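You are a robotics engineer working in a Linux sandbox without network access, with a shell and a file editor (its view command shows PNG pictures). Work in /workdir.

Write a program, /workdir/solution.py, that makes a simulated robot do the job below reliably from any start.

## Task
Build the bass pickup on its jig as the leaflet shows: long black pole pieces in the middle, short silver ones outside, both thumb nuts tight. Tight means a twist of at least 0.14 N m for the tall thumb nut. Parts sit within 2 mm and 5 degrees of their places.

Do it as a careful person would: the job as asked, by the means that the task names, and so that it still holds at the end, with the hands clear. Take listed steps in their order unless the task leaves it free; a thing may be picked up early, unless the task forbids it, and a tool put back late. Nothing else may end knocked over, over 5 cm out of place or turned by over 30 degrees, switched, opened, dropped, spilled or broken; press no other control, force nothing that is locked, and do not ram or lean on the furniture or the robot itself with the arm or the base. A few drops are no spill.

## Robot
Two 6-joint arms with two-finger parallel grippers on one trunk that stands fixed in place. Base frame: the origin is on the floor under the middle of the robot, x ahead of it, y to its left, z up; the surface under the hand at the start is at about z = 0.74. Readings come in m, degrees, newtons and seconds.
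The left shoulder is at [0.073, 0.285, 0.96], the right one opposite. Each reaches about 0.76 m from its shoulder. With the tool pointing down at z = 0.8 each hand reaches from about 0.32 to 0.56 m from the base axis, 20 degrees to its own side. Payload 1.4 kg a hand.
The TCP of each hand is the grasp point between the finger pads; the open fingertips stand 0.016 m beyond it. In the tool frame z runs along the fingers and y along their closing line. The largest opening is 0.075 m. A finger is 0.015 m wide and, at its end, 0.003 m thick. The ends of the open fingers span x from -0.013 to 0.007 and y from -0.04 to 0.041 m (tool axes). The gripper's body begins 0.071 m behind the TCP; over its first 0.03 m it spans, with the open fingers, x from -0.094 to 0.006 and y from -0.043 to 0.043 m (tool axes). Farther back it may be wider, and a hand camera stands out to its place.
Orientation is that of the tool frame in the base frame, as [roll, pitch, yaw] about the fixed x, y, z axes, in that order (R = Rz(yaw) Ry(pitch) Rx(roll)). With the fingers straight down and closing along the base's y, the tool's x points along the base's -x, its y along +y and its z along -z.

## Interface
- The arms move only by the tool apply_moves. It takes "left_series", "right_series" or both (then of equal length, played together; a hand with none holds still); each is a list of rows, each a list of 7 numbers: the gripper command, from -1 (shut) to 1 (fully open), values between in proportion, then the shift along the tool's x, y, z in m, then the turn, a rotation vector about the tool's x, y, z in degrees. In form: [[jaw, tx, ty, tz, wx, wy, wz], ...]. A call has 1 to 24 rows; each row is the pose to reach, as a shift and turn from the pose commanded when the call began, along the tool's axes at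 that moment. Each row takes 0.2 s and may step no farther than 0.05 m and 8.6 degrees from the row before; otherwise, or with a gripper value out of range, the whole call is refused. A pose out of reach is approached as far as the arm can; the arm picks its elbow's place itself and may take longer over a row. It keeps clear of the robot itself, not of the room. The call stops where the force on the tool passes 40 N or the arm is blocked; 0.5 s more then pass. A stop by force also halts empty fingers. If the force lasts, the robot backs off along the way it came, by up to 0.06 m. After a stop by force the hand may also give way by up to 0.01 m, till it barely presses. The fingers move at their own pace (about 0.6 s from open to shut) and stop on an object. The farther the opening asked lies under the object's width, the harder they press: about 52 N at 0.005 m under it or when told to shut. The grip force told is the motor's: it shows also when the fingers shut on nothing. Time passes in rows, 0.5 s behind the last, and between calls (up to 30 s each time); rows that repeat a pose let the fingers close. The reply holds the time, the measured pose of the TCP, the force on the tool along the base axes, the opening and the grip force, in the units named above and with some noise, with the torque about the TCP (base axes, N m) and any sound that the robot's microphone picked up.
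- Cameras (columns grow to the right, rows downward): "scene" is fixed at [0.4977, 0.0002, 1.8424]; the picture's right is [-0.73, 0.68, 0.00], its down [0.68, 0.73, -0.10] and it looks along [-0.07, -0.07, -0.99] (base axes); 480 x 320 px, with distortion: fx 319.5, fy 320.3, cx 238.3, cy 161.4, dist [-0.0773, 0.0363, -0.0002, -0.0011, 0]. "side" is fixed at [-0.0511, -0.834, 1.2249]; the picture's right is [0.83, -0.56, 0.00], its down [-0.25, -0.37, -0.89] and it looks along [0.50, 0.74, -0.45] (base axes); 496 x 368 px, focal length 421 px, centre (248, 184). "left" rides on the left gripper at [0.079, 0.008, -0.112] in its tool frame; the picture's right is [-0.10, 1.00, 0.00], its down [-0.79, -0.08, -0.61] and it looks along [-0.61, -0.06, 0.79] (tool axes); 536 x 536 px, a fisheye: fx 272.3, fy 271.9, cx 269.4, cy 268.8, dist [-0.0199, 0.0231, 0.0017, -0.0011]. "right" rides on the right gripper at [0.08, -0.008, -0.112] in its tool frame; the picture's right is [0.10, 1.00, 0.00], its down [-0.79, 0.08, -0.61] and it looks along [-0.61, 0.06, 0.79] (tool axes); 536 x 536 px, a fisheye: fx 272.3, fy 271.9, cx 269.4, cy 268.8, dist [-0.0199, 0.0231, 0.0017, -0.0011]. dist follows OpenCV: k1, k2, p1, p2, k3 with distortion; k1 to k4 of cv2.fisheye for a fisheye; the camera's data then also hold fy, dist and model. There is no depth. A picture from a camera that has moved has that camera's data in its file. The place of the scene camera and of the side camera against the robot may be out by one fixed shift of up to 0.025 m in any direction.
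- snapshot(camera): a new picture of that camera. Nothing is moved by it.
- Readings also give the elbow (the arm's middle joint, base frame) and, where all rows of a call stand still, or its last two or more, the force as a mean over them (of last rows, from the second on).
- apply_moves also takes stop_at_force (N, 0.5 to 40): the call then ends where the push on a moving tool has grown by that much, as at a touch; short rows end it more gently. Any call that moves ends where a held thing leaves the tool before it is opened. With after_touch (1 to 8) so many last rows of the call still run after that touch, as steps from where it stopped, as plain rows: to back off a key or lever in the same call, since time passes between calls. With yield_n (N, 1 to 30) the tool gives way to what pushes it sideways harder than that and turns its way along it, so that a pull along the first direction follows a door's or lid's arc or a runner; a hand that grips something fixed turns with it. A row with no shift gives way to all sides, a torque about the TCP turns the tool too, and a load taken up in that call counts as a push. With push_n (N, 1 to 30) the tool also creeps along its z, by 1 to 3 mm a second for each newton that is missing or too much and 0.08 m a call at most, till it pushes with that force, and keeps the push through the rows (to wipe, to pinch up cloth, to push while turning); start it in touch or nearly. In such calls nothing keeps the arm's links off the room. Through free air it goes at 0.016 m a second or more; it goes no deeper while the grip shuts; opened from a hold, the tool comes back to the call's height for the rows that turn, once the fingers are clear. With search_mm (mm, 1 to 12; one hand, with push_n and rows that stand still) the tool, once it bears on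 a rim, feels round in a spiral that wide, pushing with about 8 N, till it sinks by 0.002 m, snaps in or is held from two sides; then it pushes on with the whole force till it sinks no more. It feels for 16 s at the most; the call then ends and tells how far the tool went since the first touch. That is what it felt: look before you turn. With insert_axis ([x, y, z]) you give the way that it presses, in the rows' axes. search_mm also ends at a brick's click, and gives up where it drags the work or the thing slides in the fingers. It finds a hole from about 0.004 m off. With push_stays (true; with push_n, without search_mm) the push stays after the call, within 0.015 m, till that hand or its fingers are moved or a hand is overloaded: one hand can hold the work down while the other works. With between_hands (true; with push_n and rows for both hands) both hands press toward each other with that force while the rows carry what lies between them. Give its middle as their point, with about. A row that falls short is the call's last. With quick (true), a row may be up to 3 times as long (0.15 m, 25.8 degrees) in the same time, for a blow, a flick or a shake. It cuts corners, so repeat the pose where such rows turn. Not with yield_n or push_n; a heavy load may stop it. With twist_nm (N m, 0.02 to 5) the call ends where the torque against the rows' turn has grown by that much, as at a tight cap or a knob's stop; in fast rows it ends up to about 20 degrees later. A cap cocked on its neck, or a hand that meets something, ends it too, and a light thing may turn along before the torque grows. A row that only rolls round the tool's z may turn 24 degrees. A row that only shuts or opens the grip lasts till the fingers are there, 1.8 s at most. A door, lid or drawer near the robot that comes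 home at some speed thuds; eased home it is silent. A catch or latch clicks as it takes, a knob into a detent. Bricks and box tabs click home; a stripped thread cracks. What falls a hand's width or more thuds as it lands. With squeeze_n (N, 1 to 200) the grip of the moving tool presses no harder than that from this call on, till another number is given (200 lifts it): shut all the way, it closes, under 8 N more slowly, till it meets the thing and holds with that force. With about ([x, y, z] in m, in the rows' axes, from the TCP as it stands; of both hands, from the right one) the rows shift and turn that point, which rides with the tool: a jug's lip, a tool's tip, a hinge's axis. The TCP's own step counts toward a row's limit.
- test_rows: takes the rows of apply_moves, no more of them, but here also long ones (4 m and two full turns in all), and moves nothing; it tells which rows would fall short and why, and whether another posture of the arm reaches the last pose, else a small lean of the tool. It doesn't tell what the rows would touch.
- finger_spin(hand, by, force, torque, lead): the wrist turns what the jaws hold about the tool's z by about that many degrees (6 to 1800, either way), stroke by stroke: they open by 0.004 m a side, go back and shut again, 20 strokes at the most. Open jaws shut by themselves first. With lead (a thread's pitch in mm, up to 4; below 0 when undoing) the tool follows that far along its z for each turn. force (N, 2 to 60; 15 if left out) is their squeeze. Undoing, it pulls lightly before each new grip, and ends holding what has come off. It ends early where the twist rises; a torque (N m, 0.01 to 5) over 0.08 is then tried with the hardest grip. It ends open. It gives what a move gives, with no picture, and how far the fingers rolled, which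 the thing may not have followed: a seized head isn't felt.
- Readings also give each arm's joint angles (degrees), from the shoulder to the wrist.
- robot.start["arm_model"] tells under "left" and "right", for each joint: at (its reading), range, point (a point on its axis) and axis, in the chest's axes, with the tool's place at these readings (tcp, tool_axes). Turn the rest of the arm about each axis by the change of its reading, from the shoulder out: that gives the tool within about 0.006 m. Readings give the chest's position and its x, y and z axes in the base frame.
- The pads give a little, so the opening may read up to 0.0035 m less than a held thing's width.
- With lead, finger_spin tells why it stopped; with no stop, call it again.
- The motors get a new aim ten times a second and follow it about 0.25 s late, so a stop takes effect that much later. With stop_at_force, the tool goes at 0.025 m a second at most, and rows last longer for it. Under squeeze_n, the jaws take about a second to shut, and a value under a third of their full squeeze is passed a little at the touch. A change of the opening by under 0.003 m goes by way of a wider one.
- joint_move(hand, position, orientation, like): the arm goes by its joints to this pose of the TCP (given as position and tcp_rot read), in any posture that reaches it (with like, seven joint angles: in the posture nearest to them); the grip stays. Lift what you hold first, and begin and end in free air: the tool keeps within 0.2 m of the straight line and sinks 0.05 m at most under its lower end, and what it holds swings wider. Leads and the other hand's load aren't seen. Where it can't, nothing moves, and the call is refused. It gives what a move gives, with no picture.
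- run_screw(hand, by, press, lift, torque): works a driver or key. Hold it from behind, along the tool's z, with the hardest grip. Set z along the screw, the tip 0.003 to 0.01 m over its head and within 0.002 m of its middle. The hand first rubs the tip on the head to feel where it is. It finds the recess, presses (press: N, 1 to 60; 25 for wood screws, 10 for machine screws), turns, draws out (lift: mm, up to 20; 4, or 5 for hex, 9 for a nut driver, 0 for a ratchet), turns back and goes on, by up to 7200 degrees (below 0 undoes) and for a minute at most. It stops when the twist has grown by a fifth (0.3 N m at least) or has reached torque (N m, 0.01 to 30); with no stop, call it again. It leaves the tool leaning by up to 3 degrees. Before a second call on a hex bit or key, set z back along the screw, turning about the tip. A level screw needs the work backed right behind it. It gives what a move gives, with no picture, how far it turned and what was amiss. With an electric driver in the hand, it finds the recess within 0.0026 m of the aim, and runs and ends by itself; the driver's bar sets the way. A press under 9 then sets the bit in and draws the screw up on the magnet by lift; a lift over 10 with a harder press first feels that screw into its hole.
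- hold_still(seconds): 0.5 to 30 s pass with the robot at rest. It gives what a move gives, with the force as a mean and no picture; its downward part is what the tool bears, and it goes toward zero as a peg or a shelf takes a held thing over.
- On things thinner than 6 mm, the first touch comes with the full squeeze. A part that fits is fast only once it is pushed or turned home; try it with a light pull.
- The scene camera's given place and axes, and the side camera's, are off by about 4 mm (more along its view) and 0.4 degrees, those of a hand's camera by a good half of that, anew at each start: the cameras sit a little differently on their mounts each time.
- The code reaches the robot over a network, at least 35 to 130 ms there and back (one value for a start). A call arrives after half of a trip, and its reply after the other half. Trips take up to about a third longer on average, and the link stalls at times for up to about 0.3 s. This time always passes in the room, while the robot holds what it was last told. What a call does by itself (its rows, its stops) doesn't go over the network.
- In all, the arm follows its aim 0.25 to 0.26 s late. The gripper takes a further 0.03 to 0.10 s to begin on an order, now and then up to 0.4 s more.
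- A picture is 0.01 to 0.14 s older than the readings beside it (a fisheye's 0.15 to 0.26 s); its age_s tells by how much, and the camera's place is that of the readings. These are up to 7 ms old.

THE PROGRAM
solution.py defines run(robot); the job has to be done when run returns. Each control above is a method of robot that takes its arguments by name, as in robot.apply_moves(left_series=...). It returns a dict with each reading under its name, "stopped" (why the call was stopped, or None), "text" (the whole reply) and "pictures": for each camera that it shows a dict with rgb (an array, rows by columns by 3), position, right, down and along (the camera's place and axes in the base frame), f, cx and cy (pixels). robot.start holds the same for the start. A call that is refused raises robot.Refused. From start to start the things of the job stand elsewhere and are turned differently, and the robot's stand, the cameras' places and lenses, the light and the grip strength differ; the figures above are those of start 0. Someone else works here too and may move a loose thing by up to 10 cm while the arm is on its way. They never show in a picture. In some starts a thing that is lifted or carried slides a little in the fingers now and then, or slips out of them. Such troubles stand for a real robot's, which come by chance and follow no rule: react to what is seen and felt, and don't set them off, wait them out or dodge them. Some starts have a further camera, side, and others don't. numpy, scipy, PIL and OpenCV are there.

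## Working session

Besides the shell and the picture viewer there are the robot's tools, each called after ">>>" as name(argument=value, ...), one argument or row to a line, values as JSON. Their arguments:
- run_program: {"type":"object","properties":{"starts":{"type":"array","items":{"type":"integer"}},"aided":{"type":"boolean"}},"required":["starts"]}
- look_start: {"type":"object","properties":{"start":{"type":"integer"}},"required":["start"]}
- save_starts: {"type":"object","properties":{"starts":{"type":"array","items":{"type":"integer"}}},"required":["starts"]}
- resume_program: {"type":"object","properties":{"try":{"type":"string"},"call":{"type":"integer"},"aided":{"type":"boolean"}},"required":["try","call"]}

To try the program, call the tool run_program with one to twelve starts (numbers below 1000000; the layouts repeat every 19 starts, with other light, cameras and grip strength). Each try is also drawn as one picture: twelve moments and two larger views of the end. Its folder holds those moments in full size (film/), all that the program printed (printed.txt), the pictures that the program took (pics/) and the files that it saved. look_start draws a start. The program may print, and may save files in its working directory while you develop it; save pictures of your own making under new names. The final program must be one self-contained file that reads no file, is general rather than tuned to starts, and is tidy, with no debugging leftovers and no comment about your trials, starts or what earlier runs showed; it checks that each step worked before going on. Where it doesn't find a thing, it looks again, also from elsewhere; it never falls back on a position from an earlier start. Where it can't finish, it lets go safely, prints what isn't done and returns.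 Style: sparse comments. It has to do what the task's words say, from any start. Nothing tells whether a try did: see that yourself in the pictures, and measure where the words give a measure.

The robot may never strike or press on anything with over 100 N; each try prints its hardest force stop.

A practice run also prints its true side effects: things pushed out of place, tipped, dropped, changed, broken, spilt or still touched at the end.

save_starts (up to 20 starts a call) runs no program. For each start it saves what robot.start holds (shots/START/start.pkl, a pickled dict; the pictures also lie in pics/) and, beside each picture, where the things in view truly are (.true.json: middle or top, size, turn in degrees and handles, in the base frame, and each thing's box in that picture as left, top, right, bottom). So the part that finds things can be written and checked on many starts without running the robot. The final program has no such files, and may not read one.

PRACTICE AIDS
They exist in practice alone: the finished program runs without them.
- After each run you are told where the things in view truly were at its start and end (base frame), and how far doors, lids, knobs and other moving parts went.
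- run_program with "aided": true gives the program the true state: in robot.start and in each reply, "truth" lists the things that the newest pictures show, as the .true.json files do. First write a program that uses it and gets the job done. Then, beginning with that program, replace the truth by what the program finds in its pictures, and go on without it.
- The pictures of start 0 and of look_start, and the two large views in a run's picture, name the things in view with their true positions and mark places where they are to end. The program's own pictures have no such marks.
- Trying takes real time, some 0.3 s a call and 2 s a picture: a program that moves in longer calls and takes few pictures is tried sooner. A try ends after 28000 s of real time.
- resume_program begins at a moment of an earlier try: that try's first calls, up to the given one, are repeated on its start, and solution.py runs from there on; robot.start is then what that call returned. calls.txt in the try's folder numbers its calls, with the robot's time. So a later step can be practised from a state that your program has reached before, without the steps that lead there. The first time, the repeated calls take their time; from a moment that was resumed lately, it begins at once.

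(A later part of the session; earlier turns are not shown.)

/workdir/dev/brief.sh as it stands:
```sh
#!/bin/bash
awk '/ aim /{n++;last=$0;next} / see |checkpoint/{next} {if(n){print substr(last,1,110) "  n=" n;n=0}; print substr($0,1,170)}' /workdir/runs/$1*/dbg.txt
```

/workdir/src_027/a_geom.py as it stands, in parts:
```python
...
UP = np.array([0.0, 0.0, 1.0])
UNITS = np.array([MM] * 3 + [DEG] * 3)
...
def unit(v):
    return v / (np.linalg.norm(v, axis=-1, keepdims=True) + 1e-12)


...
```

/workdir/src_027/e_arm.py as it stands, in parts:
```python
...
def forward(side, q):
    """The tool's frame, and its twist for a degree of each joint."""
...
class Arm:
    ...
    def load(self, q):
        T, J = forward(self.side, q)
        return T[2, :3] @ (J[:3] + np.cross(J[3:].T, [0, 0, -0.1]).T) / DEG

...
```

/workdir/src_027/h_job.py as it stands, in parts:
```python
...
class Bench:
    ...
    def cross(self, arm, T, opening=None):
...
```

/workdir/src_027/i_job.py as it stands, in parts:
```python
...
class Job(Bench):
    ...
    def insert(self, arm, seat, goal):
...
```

```bash
cd /workdir/dev; ./brief.sh 027_start123 | awk '/DONE 14/{f=1} f' | cut -c1-130 | grep -v -E "  found" | awk '/MISHAP/{m++} m<1{a[NR]=$0;n=NR;next} m==1&&!d{for(i=n-34;i<=n;i++)print a[i];d=1} {print}' | grep -v -E "wind|round .*|XX" | head -90; for s in 115 117 119 121 123 128 130 122 127 132 129 124; do echo -n "$s "; awk '/ way nut/{printf " [%s %s] ",$4,$6} / turned /{printf "%s",($5=="True")?(($6=="True")?"T":"."):"x"}' ../runs/027_start$s/dbg.txt | cut -c1-200; echo; done
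```

```text
 592 DONE 14 shell 854 2272
 593 way nut(346,-221,0.0,0,0.1) <right w20@0 p35 y-45 o34 c0.7> <right w20@0 p35 y-15 o34 c1.4> False
 604 grasp [-0.15  0.12 -0.44 -0.33  0.13  0.09]
 605 width 18.6
 616 aim [ 1.54 -1.65  4.31 -0.32 -0.86  1.17] [-0.85  1.    0.08 -0.01  0.6  -0.13]  n=3
 620 tap [-0.18  0.2  -2.98  0.33 -0.32  1.16] True
 621 lowered [-0.31  0.11  5.72  0.35 -0.5   0.27]
 621 strokes -120.0 15.0
 622 turned 105.03 5.97 True False 0
 625 nut 0.14 5.97
 628 turned 134.2 5.67 True False 0
 631 nut 0.15 5.67
 634 turned 135.77 5.37 True False 0
 637 nut 0.23 5.37
 642 turned 134.57 5.07 True False 0
 645 nut 0.23 5.07
 648 turned 0.0 5.07 False False 0
 651 nut 0.19 5.07
 653 MISHAP the nut does not go down its stud
 653 search_at [0.5  0.01 0.78] nut
 673 grasp [ 0.84  0.9  -0.05  0.21 -0.31 -0.09]
 674 width 18.4
 674 strokes -195.0 -60.0
 675 turned 120.01 0.0 True False 0
 678 nut 0.53 4.16
 683 turned 133.42 2.2 True False 0
 687 turned 134.64 1.9 True False 0
 692 turned 136.72 1.6 True False 0
 695 nut 0.46 3.39
 700 turned 133.62 2.37 True False 0
 706 turned 133.36 2.08 True False 0
 711 turned 135.69 1.78 True False 0
 714 nut 0.48 2.46
 717 turned 134.69 1.89 True False 0
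 722 turned 135.33 1.59 True False 0
 729 turned 133.86 1.29 True False 0
 732 nut 0.55 1.64
 736 turned 134.96 1.2 True False 0
 741 turned 137.55 0.9 True False 0
 746   ! apply_moves stopped in row 13 (left hand): the torque grew by the amount asked; the commanded pose is now the measured on
 747 turned 85.62 0.71 True True 0
 750 nut 0.49 0.94
 765 turned 38.09 0.76 True False 0
 770   ! apply_moves stopped in row 3 (left hand): the torque grew by the amount asked; the commanded pose is now the measured one
 771 turned 2.86 0.76 True True 0
 774 nut 0.48 0.69
 780 turned 7.03 0.7 True True 1
 783 nut 0.53 0.68
 785 DONE 15 nut 1277 3518
 785 way nut(539,-233,-0.0,0,0.1) <right w20@0 p20 y15 o34 c0.3> <right w20@0 p20 y90 o34 c0.2> (array([ 0.26, -0.1 ]), np.float64
 802 grasp [ 0.75 -0.32  0.1  -0.14 -0.35  0.24]
 803 width 18.5
 805 MISHAP the nut has left the fingers
 806   ! apply_moves stopped in row 1 (right hand): the held thing left the tool; the commanded pose is now the measured one ['sto
 807 MISHAP stopped in row 1 (right hand): the held thing left the tool
 808 search_at [ 0.53 -0.23  0.8 ] nut
 812 way nut(536,-235,-0.0,-0,0.1) <right w20@0 p-5 y-105 o34 c0.5> <right w20@0 p-5 y105 o34 c0.1> (array([ 0.29, -0.05]), np.flo
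 827 grasp [-0.24  0.7   0.82 -0.25  0.56  0.29]
 828 width 18.3
 841 way nut(286,-49,-0.0,105,0.0) <left w20@0 p15 y150 o34 c0.1> <left w20@0 p15 y-60 o34 c0.2> False
 851 grasp [-0.28  0.65  0.28  0.47 -0.1   0.25]
 852 width 18.5
 861 aim [ 1.24 -0.94  4.69 -0.27 -0.47  5.04] [-0.17 -0.94 -0.08 -0.17  0.12 -0.56]  n=2
 863 tap [ 0.16 -0.29 -3.62  0.17 -0.13  5.09] True
 864 lowered [ 0.11 -0.48  5.37  0.06 -0.22  0.01]
 864 strokes -180.0 -45.0
 865 turned 119.93 5.93 True False 0
 868 nut 0.4 5.35
 871 turned 136.98 5.28 True False 0
 877 turned 136.85 4.97 True False 0
 882 turned 136.67 4.67 True False 0
 885 nut 0.37 4.44
 889 turned 135.89 4.23 True False 0
 894 turned 136.27 3.92 True False 0
 899 turned 135.77 3.62 True False 0
 902 nut 0.43 3.52
 905 turned 134.98 3.26 True False 0
 910 turned 136.32 2.96 True False 0
 915 turned 136.95 2.65 True False 0
 918 nut 0.39 2.68
 921 turned 136.82 2.37 True False 0
115  [<right p10] ................TT [<right p20] ................TT

117  [<right p0]  [<left p30] ................TT [<right p30]  [<left p20] ................TT

119  [<right p10] ................TT [<right p25] ................TT

121  [<right p25] ...T.............TT [<right p5]  [<left p5] ................TT

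123  [<right p35] ....x............T.TT [<right p20]  [<right p-5]  [<left p15] ................TT

128  [<right p35] ..................x.x..TT [<right p0]  [<left p10] ................TT

130  [<right p15] ................TT [<right p30]  [<right p30]  [<right p30]  [<right p30]  [<right p30]  [<left p30]  [<left p30]  [<left p35]  [<right p35]  [<left p15] 

122  [<right p35] ................TT [<right p35]  [<left p30] ......x...........TT

127  [<right p30] ..............x..T.TT [<right p20]  [<left p20] ................TT

132  [<right p5] T................T.TT [<right p35] ................TT

129  [<right p15] ................TT [<right p30] ...x.............TT

124  [<right p25]  [<right p25] ..............T..TT [<right p75]  [<right p45]  [<right p5]  [<right p5]  [<right p5]  [<left p20]  [<left p20]  [<left p20]  [<left p15]  [<left p30]  [<left p10]  [<left 
```

```bash
cd /workdir/dev; grep -E " see | round | wind " ../runs/027_start123/dbg.txt | awk '$1>=609 && $1<=680' | cut -c1-150; python3 ov2.py 123:616,620,625,645,651 -r 027 -b 170,110,370,330 -z 1.5 -c 5
```

```text
 610    see 607 r nut:0.66(0.3,0.6)
 612    see 610 r jig:0.68(0.3,0.1) shell:0.73(0.2,0.1) nut:0.55(1.7,0.2)
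 612    see 612 r jig:0.70(0.1,0.0) shell:0.66(0.3,0.1) nut:0.50(0.3,0.1)
 614    see 614 r jig:0.68(0.7,0.0) shell:0.69(0.1,0.0) nut:0.54(0.9,0.0)
 616    see 616 r jig:0.68(0.1,0.0) shell:0.72(0.1,0.0) nut:0.53(0.3,0.1)
 620    see 620 r jig:0.68(1.0,0.1) shell:0.64(0.0,0.0) nut:0.46(0.1,0.0)
 622 wind None lag [ 0.19  1.04 -0.79  0.38  0.59  0.56] 0.07 18.6
 625    see 625 r jig:0.15(1.1,0.3) shell:0.22(2.4,0.2) nut:0.14(1.3,0.2)
 626 round [ 0.57 -0.86  0.82  0.22 -0.56  0.1 ]
 628 wind None lag [ 0.04  0.74 -0.45  0.05  0.68  1.  ] 0.05 18.3
 631    see 631 r jig:0.16(2.0,0.6) shell:0.20(0.9,0.1) nut:0.15(3.7,0.5)
 632 round [-0.48 -0.48 -0.2   0.54 -0.77 -1.45]
 634 wind None lag [ 0.08  0.36  0.44 -0.56  0.48  1.12] 0.03 18.2
 637    see 637 r jig:0.13(4.4,0.5) shell:0.23(3.0,0.4) nut:0.23(2.7,0.2)
 640 round [ 0.22  0.82 -1.7  -0.06  0.09 -0.29]
 642 wind None lag [-0.02  1.43 -1.49  0.75  0.47  1.1 ] 0.04 18.3
 645    see 645 r jig:0.13(2.6,0.2) shell:0.21(3.7,0.6) nut:0.23(4.4,0.3)
 648 round [ 0.33 -0.31  4.26 -1.01 -0.8  -1.01]
 651    see 651 r jig:0.22(4.1,0.5) shell:0.16(3.4,0.3) nut:0.19(4.8,0.3)
 663    see 661 l jig:0.66(1.7,0.3) nut:0.50(4.1,0.1)
 665    see 663 l jig:0.62(0.9,0.2) nut:0.51(0.0,0.1)
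 668    see 665 l jig:0.62(0.4,0.0) nut:0.51(0.5,0.1)
 670    see 668 l jig:0.60(3.0,0.3) nut:0.51(0.1,0.1)
 672    see 670 l jig:0.60(3.2,0.3) nut:0.55(0.9,0.0)
 673    see 672 l jig:0.62(2.2,0.2) nut:0.47(0.3,0.0)
 675 wind None lag [ 0.03  1.01 -0.01 -0.64 -0.77 -0.18] 0.02 18.4
 678    see 678 l jig:0.60(0.8,0.2) shell:0.62(0.3,0.1) nut:0.53(3.9,0.3)
```

View /workdir/v/a.png

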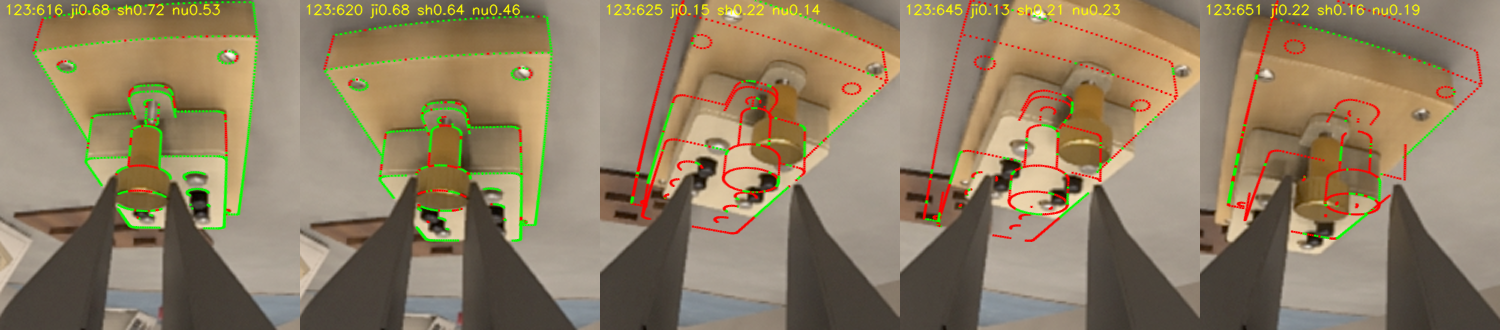

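```bash
cd /workdir; cat src/e_arm.py; sed -n '621,627p;643,652p' runs/027_start123/calls.txt | cut -c1-200
```

```text
# ---------------------------------------------------------------- the arms

LOWEST = np.array([-148, -88, 26, -88, 2, -118.0])
HIGHEST = np.array([173, 118, 175, 88, 178, 118.0])
WRIST = np.array([[0, 0, 1.0], [0, 1, 0], [-1, 0, 0]])
LINKS = [(0.02, 0, 0), (0, 0, 0.264), (0.245, 0, 0.06), (0.074, 0, 0), (0, 0, 0), (0.1663, 0, -0.044)]
BACKLASH = np.array([0.16, 0.04, 0.02, 0.02, 0.08, 0.1])
FRICTION = np.array([0.4, 1.0, 0.9, 0.6, 0.5, 0.6])
NUDGE_ERROR = np.array([0.06, 0.1, 0.15, 0.08, 0.08, 0.1])
# What to expect, and how surely: each joint's offset, its give under load and its backlash, then the shoulder's pose.
ARM_ERRORS = np.array([
    np.r_[0, 0.5, -0.6, 0.5, 0, 0, 0, -0.7, -0.5, -6.4, -1, 0, np.zeros(10), -0.74, 0],
    np.r_[0.5, 0.6, 0.6, 2.4, 1.7, 2.4, 0.01, 0.5, 1, 1.7, 2, 1, BACKLASH, 20, 20, 20, 0.25, 0.3, 0.01]])
STAND = (0.188, 0.47, 0.91)
HAND_CORNERS = np.array([*itertools.product((-94, 6), (-45, 45), (-60, -110)), *itertools.product([6], (-40, 40), [15]),
                         *itertools.product([90], (-45, 45), [-112])]) * MM
SUBSETS = np.array(list(itertools.product((0, 1), repeat=6)), float)


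def shoulder(side):
    return np.array([0.06, -0.3 * side, 0.96])


def forward(side, q):
    """The tool's frame, and its twist for a degree of each joint."""
    axes = np.array([(0, 0, side), (0, 1, 0), (0, 1, 0), (0, 1, 0), (0, 0, -side), (side, 0, 0)], float)
    R, p, lines = np.eye(3), shoulder(side), []
    for axis, angle, link in zip(axes, q - np.array([0, 0, 90, 0, 90, 0]), LINKS):
        lines.append(np.r_[p, R @ axis])
        R = R @ turn(axis * angle * DEG)
        p = p + R @ link
    R, lines = R @ WRIST, np.array(lines)
    return frame(p, R), np.c_[np.cross(lines[:, 3:], p - lines[:, :3]) @ R, lines[:, 3:] @ R].T * DEG


def inverse(side, T):
    """Joint angles for one or many tool frames. Out of reach, the elbow comes out straight."""
    R = T[..., :3, :3]
    w = T[..., :3, 3] - R @ [0.044, 0, 0.1663] - shoulder(side)
    a = np.arctan2(w[..., 1], w[..., 0])
    c, s = np.cos(a)[..., None], np.sin(a)[..., None]
    M = R @ WRIST.T
    ahead, across = c * M[..., 0, :] + s * M[..., 1, :], c * M[..., 1, :] - s * M[..., 0, :]
    pitch = np.arctan2(-M[..., 2, 0], ahead[..., 0])
    x, z = np.hypot(w[..., 0], w[..., 1]) - 0.02 - 0.074 * np.cos(pitch), w[..., 2] + 0.074 * np.sin(pitch)
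    d, upper, lower = np.hypot(x, z), 0.264, np.hypot(0.245, 0.06)
    lift = np.pi / 2 - np.arctan2(z, x) - np.arccos(np.clip((upper ** 2 + d * d - lower ** 2) / (2 * upper * d), -1, 1))
    elbow = np.arccos(np.clip((d * d - upper ** 2 - lower ** 2) / (2 * upper * lower), -1, 1)) + np.arctan2(0.06, 0.245)
    return np.stack([side * a, lift, elbow, pitch - lift - elbow + np.pi / 2,
                     np.pi / 2 - side * np.arcsin(np.clip(across[..., 0], -1, 1)),
                     side * np.arctan2(-across[..., 2], across[..., 1])], -1) / DEG


def downward(yaw, pitch=0.0):
    """Fingers down, closing level, their tips leaning toward the yaw by the pitch."""
    return rot("z", yaw) @ rot("y", 180 - pitch)


def read_pose(reply, name):
    R = Rotation.from_euler("xyz", reply[name + "_tcp_rot"], degrees=True).as_matrix()
    return frame(reply[name + "_position"], R)


class Mishap(Exception):
    """A step went wrong and is to be tried again."""


class Arm:
    """Moves in true places; its joint readings are off by errors that the world's filter follows."""

    def __init__(self, robot, world, name):
        self.robot, self.world, self.name, self.side = robot, world, name, SIDE[name]
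        self.error = ARM_ERRORS[0].copy()
        self.at = world.allot(self, np.diag(ARM_ERRORS[1] ** 2))
        self.friction, self.extra = np.array([FRICTION, FRICTION]), np.zeros((2, 6))
        self.q, self.held, self.hold, self.opening, self.mounted = None, None, None, 0.075, False
        self.troubles = []
        ahead = frame((0.43, -0.3 * self.side, 0.8), downward(0))
        self.locate(inverse(self.side, ahead))
        world.assume(self.pose, shifted(ahead, [1.5 * MM, 0, 0]), sigmas(1.4, 1.2, 1.4, 99, 99, 99))
        self.q = None
        self.take(robot.start)
        self.sent = self.q.copy()
        view = View(robot.start["pictures"][name])
        self.mount = Frame(world, inv(read_pose(robot.start, name)) @ view.T, spread(2.3, 2.3, 0.15, 0.15))
        self.mount.parent = self

    def correct(self, change):
        self.error = self.error + change
        self.locate(self.q)

    def locate(self, q):
        self.q = q
        by_error = np.c_[np.eye(6), np.diag(self.load(q)), np.eye(6)]
        at_shoulder = frame(shoulder(self.side))
        self.base = at_shoulder @ twist(self.error[18:] * UNITS) @ inv(at_shoulder)
        T, self.J = forward(self.side, q + by_error @ self.error[:18])
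        self.T = self.base @ T
        self.pose = known(self.T)
        self.pose.H[:, self.at] = np.c_[self.J @ by_error, adjoint(inv(T) @ at_shoulder) * UNITS]

    def load(self, q):
        T, J = forward(self.side, q)
        return T[2, :3] @ (J[:3] + np.cross(J[3:].T, [0, 0, -0.1]).T) / DEG

    def take(self, reply):
        self.reply, self.width = reply, reply[self.name + "_gripper_width"]
        q = np.array(reply[self.name + "_joint angles"], float)[[0, 1, 3, 4, 5, 6]]
        T, J = forward(self.side, q)
        weight = 1 / (np.array([0.1] * 3 + [0.04] * 3) * UNITS)
        A, miss = J * weight[:, None], untwist(inv(T) @ read_pose(reply, self.name)) * weight
        q += np.linalg.solve(A.T @ A + np.eye(6) / 0.04 ** 2, A.T @ miss)
        if self.q is not None:
            moved, P, i = q - self.q, self.world.P, np.arange(self.at.start, self.at.stop)
            self.error[12:18] = np.clip(self.error[12:18] - moved * (np.abs(moved) > 0.06), -BACKLASH, BACKLASH)
            keep = np.where(np.abs(moved) > 2 * BACKLASH + 0.1, 0, 0.8)
            P[i[12:18]] *= keep[:, None]
            P[:, i[12:18]] *= keep
            P[i[12:18], i[12:18]] += (0.3 * BACKLASH + 0.02) ** 2
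            P[i[:6], i[:6]] += 0.006 ** 2 * (np.abs(moved) + np.abs(moved).mean())
        self.locate(q)

    def ideal(self, T):
        return inverse(self.side, inv(self.base) @ T)

    def angles(self, T):
        """The joint readings at which the tool truly is at T."""
        q = self.ideal(T)
        return q - self.error[:6] - self.error[6:12] * self.load(q)

    def margin(self, T):
        """Degrees to the nearest joint limit, or about as many to the robot's stand."""
        q = self.ideal(T) - self.error[:6]
        x, y, z = np.moveaxis(T[..., :3, :3] @ HAND_CORNERS.T + T[..., :3, 3:], -2, 0)
        clear = np.max([x - STAND[0], np.abs(y) - STAND[1], z - STAND[2]], 0).min(-1)
        return np.minimum(np.minimum(q - LOWEST, HIGHEST - q).min(-1), clear / (2 * MM))

    def shunned(self, T):
        """A cost for frames like those at which something went wrong."""
        q = self.ideal(T)
        return sum(weight * np.exp(-((q - bad) ** 2).sum(-1) / 400) for bad, weight in self.troubles)

    def call(self, series, **options):
        try:
            reply = self.robot.apply_moves(**{self.name + "_series": series}, **options)
        except self.robot.Refused as refusal:
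            self.aim_anew()
            return str(refusal)
        self.take(reply)
        stopped = reply["stopped"]
        if "out of reach" in reply["text"]:
            self.troubles.append((self.sent - self.error[:6], 10))
            stopped = stopped or "a pose is out of reach"
        if stopped:
            self.aim_anew()
        return stopped

    def aim_anew(self):
        """Rows count from the commanded pose, which is not known once a move has ended early."""
        self.sent = self.q.copy()
        for back in (0, 2, 5):
            if self.command(np.clip(self.q - back * np.array([1, 0.4, 0, 0, 0, 0]), LOWEST + back, HIGHEST - back)):
                return

    def command(self, q):
        """Sets the commanded pose outright."""
        T = forward(self.side, q)[0]
        try:
            self.take(self.robot.joint_move(
                hand=self.name, position=T[:3, 3].tolist(), like=np.insert(q, 2, 0).tolist(),
                orientation=Rotation.from_matrix(T[:3, :3]).as_euler("xyz", degrees=True).tolist()))
        except self.robot.Refused:
            return False
        self.sent = q
        return True

    def send(self, rows, opening=None, **options):
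        """Sends joint angles, a row for each. Gives the reason if the robot stopped."""
        self.opening = self.opening if opening is None else opening
        rows = np.clip(rows, LOWEST - [0, 0, 8, 0, 0, 0], HIGHEST)
        way = [self.sent]
        for q in rows:
            x = untwist(inv(forward(self.side, way[-1])[0]) @ forward(self.side, q)[0])
            size = max(norm(x[:3]) / 0.048, norm(x[3:]) / (8.4 * DEG))
            way += [q] if size < 1 else list(np.linspace(way[-1], q, int(np.abs(q - way[-1]).max() / 1.5) + 3)[1:])
        for i in range(1, len(way), 24):
            back = inv(forward(self.side, self.sent)[0])
            moves = [untwist(back @ forward(self.side, q)[0]) / np.array([1] * 3 + [DEG] * 3) for q in way[i:i + 24]]
            self.sent = way[i + len(moves) - 1]
            stopped = self.call([[self.jaw(), *map(float, move)] for move in moves], **options)
            if stopped:
                return stopped

    def jaw(self):
        return float(np.clip(self.opening / 0.0375 - 1, -1, 1))

    def play(self, rows, opening=None):
        stopped = self.send(rows, opening)
        if stopped:
            raise Mishap(stopped.split(";")[0])

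    def steps(self, waypoints):
        """Rows that lead through the waypoints, in steps that the robot takes."""
        way = np.array([self.sent, *waypoints])
        legs = [np.linspace(a, b, int(np.abs(b - a).max() / 3) + 2)[:-1] for a, b in zip(way, way[1:])]
        way = np.vstack(legs + [way[-1]])
        frames = [forward(self.side, q)[0] for q in way]
        x = np.array([untwist(inv(a) @ b) for a, b in zip(frames, frames[1:])])
        cost = np.maximum(np.linalg.norm(x[:, :3], axis=1) / 0.042, np.linalg.norm(x[:, 3:], axis=1) / (8 * DEG))
        done = np.r_[0, np.cumsum(cost + 1e-9)]
        at = np.linspace(0, done[-1], int(done[-1]) + 2)[1:]
        return np.stack([np.interp(at, done, way[:, j]) for j in range(6)], 1)

    def drag(self, direction, extra=0.0):
        """How far the command has to lead for the joints to move."""
        ahead, back = self.friction + extra
        return np.where(direction > 0, ahead, -back) * (direction != 0)

    @staticmethod
    def lack(direction, short):
        """What each joint's lead lacked, in either direction."""
        return np.array([np.clip(sign * short, -0.4, 0.4) * (direction == sign) for sign in (1, -1)])

    def go(self, *frames, opening=None, free=False):
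        """Through the frames by the joints, leading each joint by its friction, which moves in free air teach."""
        goals = [self.angles(T) for T in frames]
        last = goals[-1] - goals[-2]
        direction = np.sign(last) * (np.abs(last) > 0.3)
        lead = goals[-1] + self.drag(direction) * 0.85
        self.play([*self.steps(goals), lead, lead, goals[-1]], opening)
        self.extra *= 0.6
        if free:
            lack = self.lack(direction * (np.abs(last) > 2), goals[-1] - self.q)
            self.friction = np.clip(self.friction + 0.2 * lack, 0.6 * FRICTION, 1.5 * FRICTION)

    def line(self, T, step=15, opening=None):
        """Straight to T, so many mm a row. The joints are led from the first row on, so that they start together."""
        x = untwist(inv(self.T) @ T)
        count = int(max(norm(x[:3]) / MM, norm(x[3:]) / DEG * 5) / step - 0.01) + 1
        rows = np.array([self.angles(self.T @ twist(x * (i + 1) / count)) for i in range(count)])
        total = rows[-1] - self.q
        led = rows + 0.85 * self.drag(np.sign(total) * (np.abs(total) > 0.3))
        self.play([*led, led[-1], led[-1], rows[-1]], opening)
        self.extra *= 0.6

    def rise(self, mm=30, opening=None):
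        self.line(raised(self.T, mm), opening=opening)

    def led(self, frames, share):
        """Rows from the first frame through the others, each moving joint led by a share of its friction."""
        rows = np.array([self.angles(T) for T in frames])
        rate = np.gradient(rows, axis=0)
        rows += share * self.drag(np.sign(rate) * (np.abs(rate) > 0.1))
        return [*rows[1:], rows[-1]]

    def nudge(self, change):
        """Small joint moves: a short kick frees a joint from its friction for a moment."""
        direction = np.sign(change)
        slack = np.clip(direction * BACKLASH + self.error[12:18], -2 * BACKLASH, 2 * BACKLASH)
        change = change + slack * (direction != 0)
        goal, drag, far = self.q + change, self.drag(direction, self.extra), np.abs(change) > 0.55
        kick = np.where(far, goal + 0.85 * drag, self.q + drag + 2.5 * change)
        rows = [*self.steps([np.where(far, kick, self.q)])] * int(far.any())
        self.play([*rows, kick, goal, goal])
        lack = self.lack(direction, goal - self.q)
        self.extra = np.clip(0.9 * self.extra + 0.5 * lack, -0.4 * FRICTION, 0.4 * FRICTION)

    def best_nudge(self, miss, by_joint):
        """The joint moves that leave the least error, given that each moved joint lands a little off."""
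        A = by_joint[None] * SUBSETS[:, None, :]
        size = (by_joint ** 2).sum(0)
        change = np.linalg.solve(A.transpose(0, 2, 1) @ A + np.diag(0.003 * size + 1e-6), (miss @ A)[..., None])[..., 0]
        left = ((change @ by_joint.T - miss) ** 2).sum(1)
        scatter = SUBSETS * NUDGE_ERROR ** 2 + np.minimum(0.35 * np.abs(change), 0.2) ** 2
        k = np.argmin(left + 0.6 * scatter @ size)
        return change[k] * SUBSETS[k]

    def miss(self, T):
        """The way to T in mm and degrees (along the pads, across them and up), and what each joint does to it."""
        across = unit(self.T[:3, 1] * [1, 1, 0])
        axes = np.kron(np.eye(2), np.array([np.cross(across, UP), across, UP]) @ self.T[:3, :3]) / UNITS[:, None]
        return axes @ untwist(inv(self.T) @ T), axes @ self.J

    def settle(self, T, tolerance, tries=6):
        for _ in range(tries):
            miss, J = self.miss(T)
            change = self.best_nudge(miss / tolerance, J / np.array(tolerance)[:, None])
            if (np.abs(miss) < tolerance).all() or not change.any():
                return
            self.nudge(change)

    def grip(self, opening):
        self.play([self.sent] * 2, opening)

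    def shut(self):
        self.play([self.sent] * 5, 0.0)

    def fits(self, hold):
        return max(hold.style.width - 4.5, 0.7) < self.width / MM < hold.style.width + 3

    def view(self, picture=None):
        view = View(picture or self.robot.snapshot(camera=self.name)["pictures"][self.name])
        view.camera = lambda: self.mount.pose
        view.screens = [(Jaws(self.width), inv(self.mount.local))]
        return view

    def find_mount(self, view):
        """The fingers in the picture tell where the camera sits on the hand."""
        seen = self.mount.pose.inv() @ self.pose
        before = self.world.cov(seen) + spread(0.25, 0.25, 0.05, 0.05)
        best = fit(view, Jaws(self.width), seen.T, before, tries=3000)
        self.mounted = best.quality > 0.6
        if self.mounted:
            self.world.learn(seen, before, best.pose, best.cov)
621 940.4 s apply_moves
622 944.2 s apply_moves
623 945.5 s apply_moves
624 950.4 s apply_moves
625 950.5 s snapshot
626 952.3 s apply_moves
627 954.1 s apply_moves
643 990.7 s apply_moves
644 995.5 s apply_moves
645 995.5 s snapshot
646 997.2 s apply_moves
647 998.7 s apply_moves
648 1000.0 s apply_moves
649 1001.4 s apply_moves
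650 1002.8 s apply_moves
651 1002.8 s snapshot
652 1004.2 s apply_moves
```

```bash
cd /workdir; grep -E "^(624|630|636|644|650|677)\.0" runs/027_start123/moves.txt | awk '{printf "%s q:", $1; for(i=4;i<=9;i++)printf " %.1f",$i; printf " | moved"; for(i=22;i<=27;i++)printf " %.1f",$i; printf " | short"; for(i=10;i<=15;i++)printf " %.1f",$i-$(i+12); print ""}'; ls runs/027_start123/pics | head -3; python3 - <<'E'
import glob,json
run='/workdir/runs/027_start123'
calls=[int(l.split()[0]) for l in open(run+'/calls.txt') if 'snapshot' in l and l.split()[0].isdigit()]
files=sorted([f for f in glob.glob(run+'/pics/*.png') if '/000_' not in f],key=lambda f:int(f.split('/')[-1].split('_')[0]));pm=dict(zip(calls,files))
for c in (620,625,631,637,645,651):
    j=json.load(open(pm[c][:-4]+'.json')); print(c,{k:j[k] for k in j if k in('age_s','position','along')})
E
for s in 115 117 119 121 123 128 130 122 127 132 129 124; do echo -n "$s: "; grep -E "^ *[0-9]+ nut " runs/027_start$s/dbg.txt | awk '{printf "%s ",$3}'; echo; done
```

```text
624.000 q: 41.1 64.3 46.9 58.8 123.2 66.0 | moved -12.8 7.0 -15.4 12.2 -66.1 -141.0 | short -0.3 0.3 0.9 -0.2 -0.6 -0.5
630.000 q: 41.3 64.6 46.5 59.1 122.9 65.5 | moved -13.0 6.8 -15.1 11.9 -65.8 -140.5 | short -0.3 0.1 1.0 -0.2 -0.6 -0.5
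636.000 q: 41.2 64.7 47.4 58.0 123.2 65.6 | moved -12.9 7.5 -15.7 13.2 -66.2 -140.8 | short -0.3 -0.6 0.8 -0.6 -0.4 -0.3
644.000 q: 41.2 64.0 47.5 58.4 123.1 65.4 | moved -12.9 8.3 -16.3 13.0 -66.0 -140.5 | short -0.4 -0.7 1.4 -0.8 -0.5 -0.4
650.000 q: 28.0 73.5 29.0 72.0 56.9 -76.8 | moved -0.1 -2.2 3.6 -1.5 -0.0 0.9 | short 0.1 0.3 0.0 0.1 -0.4 0.4
677.000 q: 28.8 59.2 55.4 54.2 61.3 -75.6 | moved 10.6 -3.0 6.3 -6.9 56.1 140.5 | short 0.1 0.1 -0.2 0.3 0.4 0.4
000_left.json
000_left.png
000_right.json
620 {'position': [0.4819, -0.1295, 0.8502], 'along': [0.1448, 0.9382, -0.3145], 'age_s': 0.186}
625 {'position': [0.5509, -0.1193, 0.861], 'along': [-0.3236, 0.8895, -0.3225], 'age_s': 0.183}
631 {'position': [0.5512, -0.1191, 0.8608], 'along': [-0.3225, 0.8902, -0.3218], 'age_s': 0.2}
637 {'position': [0.5491, -0.1198, 0.8535], 'along': [-0.3317, 0.8865, -0.3229], 'age_s': 0.196}
645 {'position': [0.5486, -0.1194, 0.8539], 'along': [-0.3314, 0.8859, -0.3248], 'age_s': 0.192}
651 {'position': [0.5521, -0.1215, 0.8566], 'along': [-0.3307, 0.8875, -0.321], 'age_s': 0.211}
115: 0.54 0.61 0.57 0.55 0.58 0.6 0.43 0.61 0.57 0.51 0.57 0.49 0.55 0.57 0.64 0.59 
117: 0.53 0.5 0.5 0.48 0.52 0.49 0.55 0.52 0.53 0.48 0.53 0.54 0.52 0.45 0.51 0.52 
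119: 0.55 0.57 0.54 0.48 0.56 0.53 0.56 0.53 0.42 0.44 0.44 0.44 0.5 0.48 0.46 0.48 
121: 0.59 0.59 0.57 0.58 0.61 0.6 0.66 0.56 0.53 0.49 0.48 0.46 0.52 0.5 0.51 0.52 
123: 0.14 0.15 0.23 0.23 0.19 0.53 0.46 0.48 0.55 0.49 0.48 0.53 0.4 0.37 0.43 0.39 0.4 0.4 0.38 0.45 
128: 0.5 0.54 0.48 0.5 0.53 0.54 0.51 0.52 0.54 0.54 0.56 0.55 0.57 0.56 0.53 0.55 0.54 0.54 0.59 
130: 0.57 0.57 0.6 0.55 0.55 0.59 0.58 0.57 
122: 0.56 0.54 0.53 0.56 0.58 0.55 0.6 0.54 0.6 0.6 0.58 0.59 0.6 0.58 0.59 0.63 
127: 0.61 0.61 0.59 0.61 0.62 0.61 0.57 0.59 0.55 0.58 0.59 0.59 0.66 0.66 0.58 0.53 0.56 0.56 0.56 
132: 0.58 0.6 0.61 0.71 0.59 0.56 0.57 0.53 0.59 0.54 0.56 0.5 0.54 0.54 0.5 0.49 0.51 0.51 
129: 0.58 0.53 0.55 0.51 0.58 0.57 0.56 0.56 0.64 0.68 0.63 0.63 0.65 0.65 0.61 0.61 
124: 0.6 0.59 0.6 0.68 0.61 0.67 0.64 0.63 0.6 
```

```bash
cd /workdir/dev; for s in 128 122 127 129; do grep -E " round | turned |nut [0-9]|wind|  ! " ../runs/027_start$s/dbg.txt | grep -B4 "turned .* False False" | cut -c1-120; echo; done; for s in 115 129; do ./brief.sh 027_start$s | grep -B6 -A6 "MISHAP.*40 N" | cut -c1-160; echo; done; for s in 115 117 119 121 123 128 130 122 127 132 129 124; do echo -n "$s: "; grep -E "^ *[0-9]+ centre " ../runs/027_start$s/dbg.txt | awk '{printf "%s/%s ",$3,$4}'; echo; done
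```

```text
 721 round [ 0.13  0.14  0.78  0.48 -0.16  0.4 ]
 723 wind None lag [ 0.13  1.79 -2.45  1.51  0.7   1.27] 0.08 18.5
 723 turned 103.71 1.72 True False 0
 728 round [ 1.54 -2.31  6.93 -0.2  -0.01  1.11]
 728 turned 0.0 1.72 False False 0
--
 732 round [-0.22 -1.38 -0.88 -0.22  0.45 -0.09]
 734 wind None lag [ 0.09  1.77 -2.34  1.55  0.11  1.28] 0.05 18.4
 734 turned 104.26 1.51 True False 0
 739 round [ 1.45 -1.46  4.64  0.42 -1.2   0.77]
 739 turned 0.0 1.51 False False 0

1019 round [-0.9   0.39  1.02  0.44 -0.73  0.4 ]
1021 wind None lag [-0.12  1.84 -2.95  2.45 -0.26 -1.42] 0.05 18.5
1021 turned 126.09 4.44 True False 0
1026 round [-0.38  1.43 -4.39  0.43 -0.04  0.16]
1026 turned 0.0 4.44 False False 0

 726 round [ 0.47  0.16  0.46  0.26 -0.49 -0.29]
 728 wind None lag [-0.    0.94 -0.72  0.24  0.53  0.5 ] 0.07 18.4
 728 turned 134.95 1.68 True False 0
 733 round [-0.18 -1.47  3.98  0.36 -0.49 -0.44]
 733 turned 0.0 1.68 False False 0

 900   ! apply_moves None ['stops so far: 1, the hardest at 40 N']
 901   ! apply_moves None ['stops so far: 1, the hardest at 40 N']
 902   ! apply_moves None ['stops so far: 1, the hardest at 40 N']
 902 round [ 1.9  -3.59  5.23 -0.44  0.13 -0.49]
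 902 turned 0.0 5.22 False False 0

 358 aim [ 1.59 -0.65  4.48  0.62  0.62 -1.03] [-0.07 -0.04  0.01 -0.71 -1.26  0.12]  n=6
 362 tap [-0.41  0.37 -2.17  1.03  1.53 -1.04] True
 363 lowered [-0.22  0.31 15.6   0.16 -0.16 -0.58]
 364 lowered [-0.02 -0.01 15.68  0.03 -0.25 -0.28]
 365   ! apply_moves stopped in row 6 (right hand): the force on the tool passed its limit at 40 N (the readings are from after the stop); the commanded pose is
 366   ! joint_move None ['stops so far: 1, the hardest at 40 N']
 366 MISHAP stopped in row 6 (right hand): the force on the tool passed its limit at 40 N (the readings are from after the stop)
 367   ! apply_moves None ['stops so far: 1, the hardest at 40 N']
 368   ! apply_moves None ['stops so far: 1, the hardest at 40 N']
 369   ! joint_move None ['stops so far: 1, the hardest at 40 N']
 371   ! apply_moves None ['stops so far: 1, the hardest at 40 N']
 372   ! apply_moves None ['stops so far: 1, the hardest at 40 N']
 373   ! apply_moves None ['stops so far: 1, the hardest at 40 N']

 504 width 8.0
 515 way short pole(255,-48,-0.0,-15,0.0) <left w10@0 p15 y-75 o24 c0.1> <left w10@0 p15 y-135 o24 c0.5> False
 526 grasp [-0.71  0.38  0.02  0.23  0.12 -0.16]
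 527 width 7.9
 530   ! apply_moves stopped in row 22 (left hand): the force on the tool passed its limit at 40 N (the readings are from after the stop); the commanded pose is
 531   ! joint_move None ['stops so far: 1, the hardest at 40 N']
 531 MISHAP stopped in row 22 (left hand): the force on the tool passed its limit at 40 N (the readings are from after the stop)
 532   ! apply_moves None ['stops so far: 1, the hardest at 40 N']
 533   ! apply_moves None ['stops so far: 1, the hardest at 40 N']
 534   ! joint_move None ['stops so far: 1, the hardest at 40 N']
 536   ! apply_moves None ['stops so far: 1, the hardest at 40 N']
 537   ! apply_moves None ['stops so far: 1, the hardest at 40 N']
 538   ! apply_moves None ['stops so far: 1, the hardest at 40 N']

115: 0.6/-1.19 0.6/-0.81 0.62/-1.06 0.62/-0.94 
117: 0.49/-1.27 0.51/-1.14 0.54/-0.89 
119: 0.58/-1.68 0.55/-1.58 0.57/-1.28 0.54/-1.18 
121: 0.62/-1.42 0.61/-1.22 0.55/-0.04 
123: 0.56/-0.77 0.56/-0.67 
128: 0.67/-1.19 0.65/-1.4 0.63/-1.23 0.66/-0.92 
130: 0.67/-1.32 0.67/-1.33 0.57/-0.09 
122: 0.61/-1.27 0.51/-0.8 0.61/-1.02 0.64/-0.77 
127: 0.59/0.69 0.56/0.04 
132: 0.64/-0.73 0.68/-0.72 
129: 0.59/-1.53 0.6/-1.39 0.52/0.03 
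124: 0.66/-1.58 0.55/0.34 
```

```bash
cd /workdir/dev; cat > p23.py <<'E'
import sys,re,numpy as np
sys.path.insert(0,'/workdir'); 
import importlib.util
src=''.join(open('/workdir/src/'+f).read() for f in ['a_geom.py','b_shape.py','c_view.py','d_world.py','e_arm.py'])
exec(src)
np.set_printoptions(precision=2,suppress=True,linewidth=170)
for s in (115,119,121,128,130,122):
    run='/workdir/runs/027_start%d/'%s
    cs=[(int(l.split()[0]),l.split()[3]) for l in open(run+'dbg.txt') if ' centre ' in l]
    M=[l.split() for l in open(run+'moves.txt')]
    print(s,cs)
    for m in M:
        if m[-1]=='nudge' and cs[0][0]<float(m[0])<cs[-1][0]+8:
            v=np.array(m[:-1],float);side=int(v[1]);q=v[3:9];dq=v[21:27];ch=v[27:33]
            T,J=forward(side,q)
            across=unit(T[:3,1]*[1,1,0]);ax=np.kron(np.eye(2),np.array([np.cross(across,UP),across,UP])@T[:3,:3])/UNITS[:,None]
            print('  ',int(v[0]),'want',(ax@J@ch)[:3],'got',(ax@J@dq)[:3],'ch',ch,'dq',dq)
E
python3 p23.py
```

```text
115 [(149, '-1.19'), (153, '-0.81'), (157, '-1.06'), (161, '-0.94')]
   151 want [ 0.85 -0.05  0.46] got [ 1.1  -0.26  0.54] ch [ 0.    0.    0.   -0.15 -0.27  0.  ] dq [ 0.02  0.   -0.01 -0.14 -0.32  0.04]
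   155 want [ 0.58 -0.03  0.31] got [ 1.02 -0.49  0.55] ch [ 0.    0.    0.   -0.1  -0.18  0.  ] dq [ 0.04 -0.01 -0.01 -0.07 -0.29  0.03]
   159 want [ 0.75 -0.03  0.41] got [ 0.56 -0.14  0.49] ch [ 0.    0.    0.   -0.14 -0.23  0.  ] dq [ 0.   -0.01 -0.05  0.01 -0.19 -0.03]
119 [(168, '-1.68'), (172, '-1.58'), (176, '-1.28'), (182, '-1.18')]
   170 want [1.28 0.05 0.33] got [1.37 0.37 0.26] ch [ 0.    0.    0.   -0.18 -0.37  0.  ] dq [ 0.02 -0.01  0.03 -0.16 -0.4  -0.1 ]
   174 want [1.2  0.05 0.32] got [1.55 0.1  0.3 ] ch [ 0.    0.    0.   -0.17 -0.35  0.  ] dq [ 0.02  0.02 -0.02 -0.2  -0.4   0.01]
   178 want [0.97 0.04 0.27] got [0.49 0.42 0.12] ch [ 0.    0.    0.   -0.14 -0.28  0.  ] dq [ 0.04 -0.03  0.04 -0.03 -0.11 -0.02]
   179 want [ 0.45 -0.46  0.16] got [-0.4  -0.25 -0.11] ch [ 0.    0.    0.   -0.19  0.    0.25] dq [-0.07  0.01  0.03 -0.08  0.01  0.31]
   180 want [ 0.46 -0.33  0.15] got [-0.07 -0.96  0.38] ch [ 0.    0.    0.   -0.13 -0.07  0.  ] dq [-0.05 -0.04 -0.   -0.14  0.07  0.01]
   184 want [0.89 0.04 0.25] got [-0.22 -0.15 -0.01] ch [ 0.    0.    0.   -0.13 -0.26  0.  ] dq [-0.06  0.01 -0.01  0.02 -0.09 -0.04]
   185 want [ 0.78 -0.08  0.23] got [-0.36 -0.36  0.02] ch [ 0.    0.    0.   -0.13 -0.21  0.  ] dq [-0.05 -0.01  0.01 -0.02  0.04  0.03]
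   186 want [1.12 0.27 0.3 ] got [-0.47 -0.14 -0.11] ch [ 0.    0.    0.   -0.12 -0.37  0.  ] dq [-0.1   0.01  0.02  0.02 -0.13 -0.1 ]
121 [(160, '-1.42'), (166, '-1.22'), (172, '-0.04')]
   162 want [ 1.1   0.02 -0.18] got [0.09 0.06 0.01] ch [ 0.    0.    0.   -0.13 -0.33  0.  ] dq [-0.07 -0.02  0.   -0.02 -0.2   0.02]
   163 want [ 0.94 -0.04 -0.15] got [ 0.29 -0.39 -0.23] ch [ 0.    0.    0.   -0.1  -0.29  0.  ] dq [ 0.07  0.07 -0.05  0.09  0.03 -0.02]
   164 want [ 1.04 -0.03 -0.17] got [-0.17  0.17  0.17] ch [ 0.    0.    0.   -0.11 -0.32  0.  ] dq [-0.03 -0.02 -0.01  0.01  0.01 -0.01]
   168 want [ 0.95  0.01 -0.16] got [ 0.2  -0.09  0.05] ch [ 0.    0.    0.   -0.11 -0.28  0.  ] dq [-0.03 -0.02  0.01 -0.   -0.16 -0.02]
   169 want [ 0.91  0.02 -0.15] got [ 0.04  0.04 -0.15] ch [ 0.    0.    0.   -0.11 -0.27  0.  ] dq [-0.01  0.03 -0.02 -0.01 -0.04 -0.01]
   170 want [ 0.87 -0.02 -0.14] got [0. 0. 0.] ch [ 0.    0.    0.   -0.09 -0.26  0.  ] dq [0. 0. 0. 0. 0. 0.]
128 [(163, '-1.19'), (167, '-1.4'), (173, '-1.23'), (179, '-0.92')]
   165 want [ 0.82 -0.16  0.47] got [ 1.1  -0.37  0.28] ch [ 0.    0.    0.    0.   -0.33 -0.17] dq [ 0.06 -0.02  0.08 -0.01 -0.3  -0.59]
   169 want [ 1.13 -0.06  0.08] got [ 2.5  -0.04  0.11] ch [ 0.13  0.    0.   -0.14  0.    0.18] dq [ 0.3  -0.02  0.05 -0.44  0.05  0.66]
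   170 want [-0.63 -0.32 -0.38] got [-0.26 -0.4  -0.01] ch [ 0.    0.    0.    0.2   0.18 -0.33] dq [ 0.01  0.01 -0.09  0.42  0.03 -0.88]
   171 want [-0.41  0.14 -0.24] got [-1.22  0.51  0.  ] ch [0.   0.   0.   0.   0.17 0.  ] dq [-0.13  0.01 -0.06  0.11  0.09 -0.11]
   175 want [ 0.85 -0.17  0.49] got [ 0.2  -0.08  0.4 ] ch [ 0.    0.    0.    0.   -0.34 -0.16] dq [-0.04 -0.03  0.03  0.06 -0.22 -0.38]
   176 want [ 0.91 -0.07  0.09] got [ 0.98 -0.32 -0.28] ch [ 0.1   0.    0.   -0.16  0.    0.43] dq [ 0.12  0.03  0.03 -0.19  0.03  0.48]
   177 want [ 0.77 -0.27  0.45] got [-0.14  0.16  0.12] ch [ 0.    0.    0.    0.   -0.31  0.  ] dq [-0.07  0.01  0.02 -0.01 -0.15 -0.2 ]
130 [(173, '-1.32'), (179, '-1.33'), (185, '-0.09')]
   175 want [1.03 0.04 0.01] got [-0.13  0.15  0.14] ch [ 0.    0.    0.   -0.14 -0.28  0.  ] dq [-0.06 -0.06  0.09 -0.08 -0.1   0.03]
   176 want [ 1.42 -0.23  0.02] got [ 0.61 -0.43 -0.52] ch [ 0.    0.    0.   -0.14 -0.44  0.  ] dq [ 0.07  0.07  0.   -0.04 -0.05 -0.02]
   177 want [ 1.18 -0.29  0.01] got [-0.25  0.22  0.21] ch [ 0.    0.    0.   -0.1  -0.38  0.  ] dq [-0.06 -0.08  0.11 -0.1  -0.05  0.03]
   181 want [1.04 0.04 0.02] got [-0.    0.34  0.03] ch [ 0.    0.    0.   -0.14 -0.28  0.  ] dq [-0.03  0.01 -0.03 -0.04 -0.03 -0.02]
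   182 want [ 1.04 -0.29  0.02] got [ 0.48 -0.38 -0.01] ch [ 0.    0.    0.   -0.08 -0.34  0.  ] dq [ 0.03  0.    0.    0.01 -0.12  0.01]
   183 want [0.6  0.06 0.01] got [-0.06  0.12 -0.04] ch [ 0.    0.    0.   -0.09 -0.16  0.  ] dq [-0.01 -0.01  0.03 -0.05  0.   -0.  ]
122 [(177, '-1.27'), (183, '-0.8'), (187, '-1.02'), (192, '-0.77')]
   179 want [ 0.87 -0.03  0.59] got [ 0.59 -0.58  0.27] ch [ 0.    0.    0.   -0.15 -0.3   0.  ] dq [-0.   -0.12  0.3  -0.28 -0.31  0.04]
   180 want [0.31 0.65 0.26] got [-0.36 -0.32  0.38] ch [ 0.   0.   0.  -0.2  0.   0. ] dq [-0.   -0.03 -0.11  0.3   0.06 -0.03]
   181 want [0.51 1.07 0.43] got [0.63 1.3  0.43] ch [ 0.    0.    0.   -0.32  0.    0.  ] dq [ 0.    0.05 -0.1  -0.3   0.02  0.01]
   185 want [ 0.55 -0.02  0.38] got [-0.22 -0.08  0.68] ch [ 0.    0.    0.   -0.09 -0.19  0.  ] dq [-0.1  -0.   -0.07  0.13 -0.33 -0.01]
   189 want [ 0.7  -0.03  0.48] got [0.34 0.33 0.19] ch [ 0.    0.    0.   -0.12 -0.25  0.  ] dq [-0.03  0.01  0.03 -0.17 -0.19 -0.11]
   190 want [ 0.36 -0.3   0.23] got [ 0.39 -0.14  0.14] ch [ 0.    0.    0.    0.   -0.18  0.  ] dq [ 0.04  0.03 -0.09  0.07  0.01 -0.02]
```

```bash
cd /workdir/dev; for s in 115 117 119 121 123 128 130 122 127 132 129 124; do echo "== $s"; ./brief.sh 027_start$s | awk '/DONE 2 /{f=1} /DONE 3 /{f=0} f' | grep -E "way|aim|tap|lowered|centre|sits" | tail -n 9 | awk '/centre/{if(c++)next} {print}' | cut -c1-140 | grep -v sits; done
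```

```text
== 115
 126 way bar(652,276,-0.0,136,0.1) <left w21@0 p40 y180 o35 c2.1> <left w21@0 p40 y180 o35 c1.4> False
 144 aim [ 1.17  1.57  3.89  0.61 -0.2  -0.31] [-0.71 -0.72  0.25 -0.19 -0.05  0.51]  n=2
 146 tap [-0.63 -0.55 -3.63 -0.14  0.19 -0.23] True
 147 lowered [ 0.88  0.62  0.24  0.03 -0.08  0.08]
 149 centre 0.6 -1.19
== 117
 143 way bar(565,539,-0.0,53,4.1) <left w21@0 p30 y0 o35 c1.1> <left w21@0 p30 y180 o35 c1.6> False
 191 aim [-0.35  1.37  1.92  0.52 -0.81  0.06] [ 1.25 -1.44  1.08 -0.26  0.84 -0.11]  n=4
 193 tap [-0.3  -0.55 -3.78 -0.01 -0.72 -0.  ] True
 194 lowered [-0.52  0.79 -0.31 -0.09 -0.33 -0.02]
 196 centre 0.49 -1.27
== 119
 134 way bar(557,-78,-0.3,5,0.1) <right w21@0 p25 y0 o35 c0.5> <right w21@0 p25 y0 o35 c0.7> False
 163 aim [ 0.95 -1.94  4.12 -0.57 -0.57 -0.21] [-0.04  1.06  0.16  0.1   0.32  0.36]  n=7
 165 tap [-0.63  0.57 -4.17  0.22 -0.04 -0.25] True
 166 lowered [-0.68  0.36 -0.69  0.23 -0.09 -0.28]
 168 centre 0.58 -1.68
== 121
 134 way bar(315,370,0.2,173,0.0) <left w21@0 p5 y180 o35 c0.0> <left w21@0 p5 y180 o35 c0.4> False
 155 aim [ 0.77  1.34  3.36  0.35 -1.16  0.33] [-0.03  0.09  0.47  0.05  1.06 -0.57]  n=3
 157 tap [-0.04 -0.49 -3.45 -0.18 -2.71  0.43] True
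 158 lowered [-0.69  0.36  0.66 -0.16 -0.21  0.37]
 160 centre 0.62 -1.42
== 123
 156 way bar(426,198,0.0,7,0.1) <left w21@0 p-5 y0 o35 c0.1> <left w21@0 p-5 y0 o35 c0.9> False
 190 aim [-0.72 -1.18  4.12 -0.13  0.76 -0.48] [ 0.21 -0.83  0.16 -0.29 -0.63  0.8 ]  n=3
 192 tap [ 0.04  0.58 -3.59  0.46  0.63 -0.46] True
 193 lowered [ 0.07  0.5  -0.65  0.44  0.64  0.07]
 195 centre 0.56 -0.77
== 128
 154 tap [ 0.36 -1.59  0.32  0.19 -0.26 -0.14] False
 158 aim [-0.18  0.93  1.56  0.79  0.13 -0.2 ] [ 0.71 -0.58  1.23 -0.5  -0.18  0.33]  n=2
 160 tap [-0.24 -0.39 -3.77  0.39  0.2  -0.3 ] True
 161 lowered [ 0.24  0.57 -0.16 -0.09  0.16 -0.09]
 163 centre 0.67 -1.19
== 130
 144 way bar(337,-31,-0.1,15,0.1) <left w21@0 p15 y0 o35 c0.1> <left w21@0 p15 y180 o35 c0.9> False
 168 aim [ 0.76  0.48  3.24 -0.32 -0.37  0.52] [ 0.13  1.35  0.52  0.53  0.16 -0.88]  n=4
 170 tap [-0.87 -0.58 -3.62 -0.78  0.02  0.55] True
 171 lowered [-1.13 -0.23 -0.82 -0.49 -0.03  0.25]
 173 centre 0.67 -1.32
== 122
 166 tap [ 0.24  1.77  0.5  -0.08 -0.54 -0.06] False
 172 aim [ 0.2   1.5   3.2  -0.11 -0.69 -0.11] [ 0.67 -1.22  0.54  0.34  0.61  0.18]  n=3
 174 tap [-0.26 -0.38 -2.81 -0.66 -0.41 -0.17] True
 175 lowered [ 0.44  0.99  0.52 -0.03 -0.72 -0.18]
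 177 centre 0.61 -1.27
== 127
 145 way bar(617,-17,-0.2,171,0.2) <right w21@22 p40 y0 o35 c2.1> <right w21@22 p40 y180 o35 c1.0> (array([0.39, 0.03]), np.float64(29.99999
 168 way bar(388,25,-0.0,-150,0.0) <left w21@0 p-10 y0 o35 c0.2> <left w21@0 p-10 y0 o35 c1.3> False
 192 way bar(386,24,-0.1,29,0.1) <left w21@0 p20 y0 o35 c0.2> <left w21@0 p20 y180 o35 c1.5> False
 217 aim [ 0.49  0.94  3.15  0.83  0.52 -0.23] [ 0.1   0.38  0.56 -0.41 -0.74  0.38]  n=5
 219 tap [-0.58 -0.73 -2.99  0.28  0.83 -0.21] True
 220 lowered [ 1.48 -0.49  0.36  0.14  0.04 -0.22]
 222 centre 0.59 0.69
== 132
 133 way bar(319,-51,0.0,147,0.1) <right w21@0 p10 y0 o35 c0.0> <right w21@0 p10 y0 o35 c0.4> False
 163 aim [ 1.64 -0.79  3.59 -0.33 -0.37  0.41] [-1.72 -1.25  0.38 -0.07  0.13 -0.67]  n=7
 165 tap [ 0.65  0.67 -3.88  0.2  -2.41  0.43] True
 166 lowered [ 0.47  0.18  0.78  0.37 -0.21 -0.11]
 168 centre 0.64 -0.73
== 129
 143 way bar(310,45,-0.1,129,0.1) <left w21@0 p10 y180 o35 c0.1> <left w21@0 p10 y180 o35 c0.8> False
 173 aim [ 1.16  1.08  3.98  0.29  0.3  -0.03] [-0.22  0.45  0.22  0.09 -0.68  0.05]  n=7
 175 tap [-0.36 -0.74 -4.28 -0.36  0.77  0.01] True
 176 lowered [-0.19 -0.87 -1.84  0.01  0.35  0.03]
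 178 centre 0.59 -1.53
== 124
 149 way bar(372,290,0.2,57,0.0) <left w21@0 p25 y0 o35 c0.3> <left w21@0 p25 y180 o35 c1.2> False
 178 aim [ 0.74  1.02  3.34  0.02 -0.63 -0.32] [-0.17  0.16  0.48  0.26  0.49  0.53]  n=7
 180 tap [-0.38 -0.68 -2.22 -0.42 -0.37 -0.29] True
 181 lowered [-0.15  0.17 -0.63 -0.17 -0.38  0.17]
 183 centre 0.66 -1.58
```

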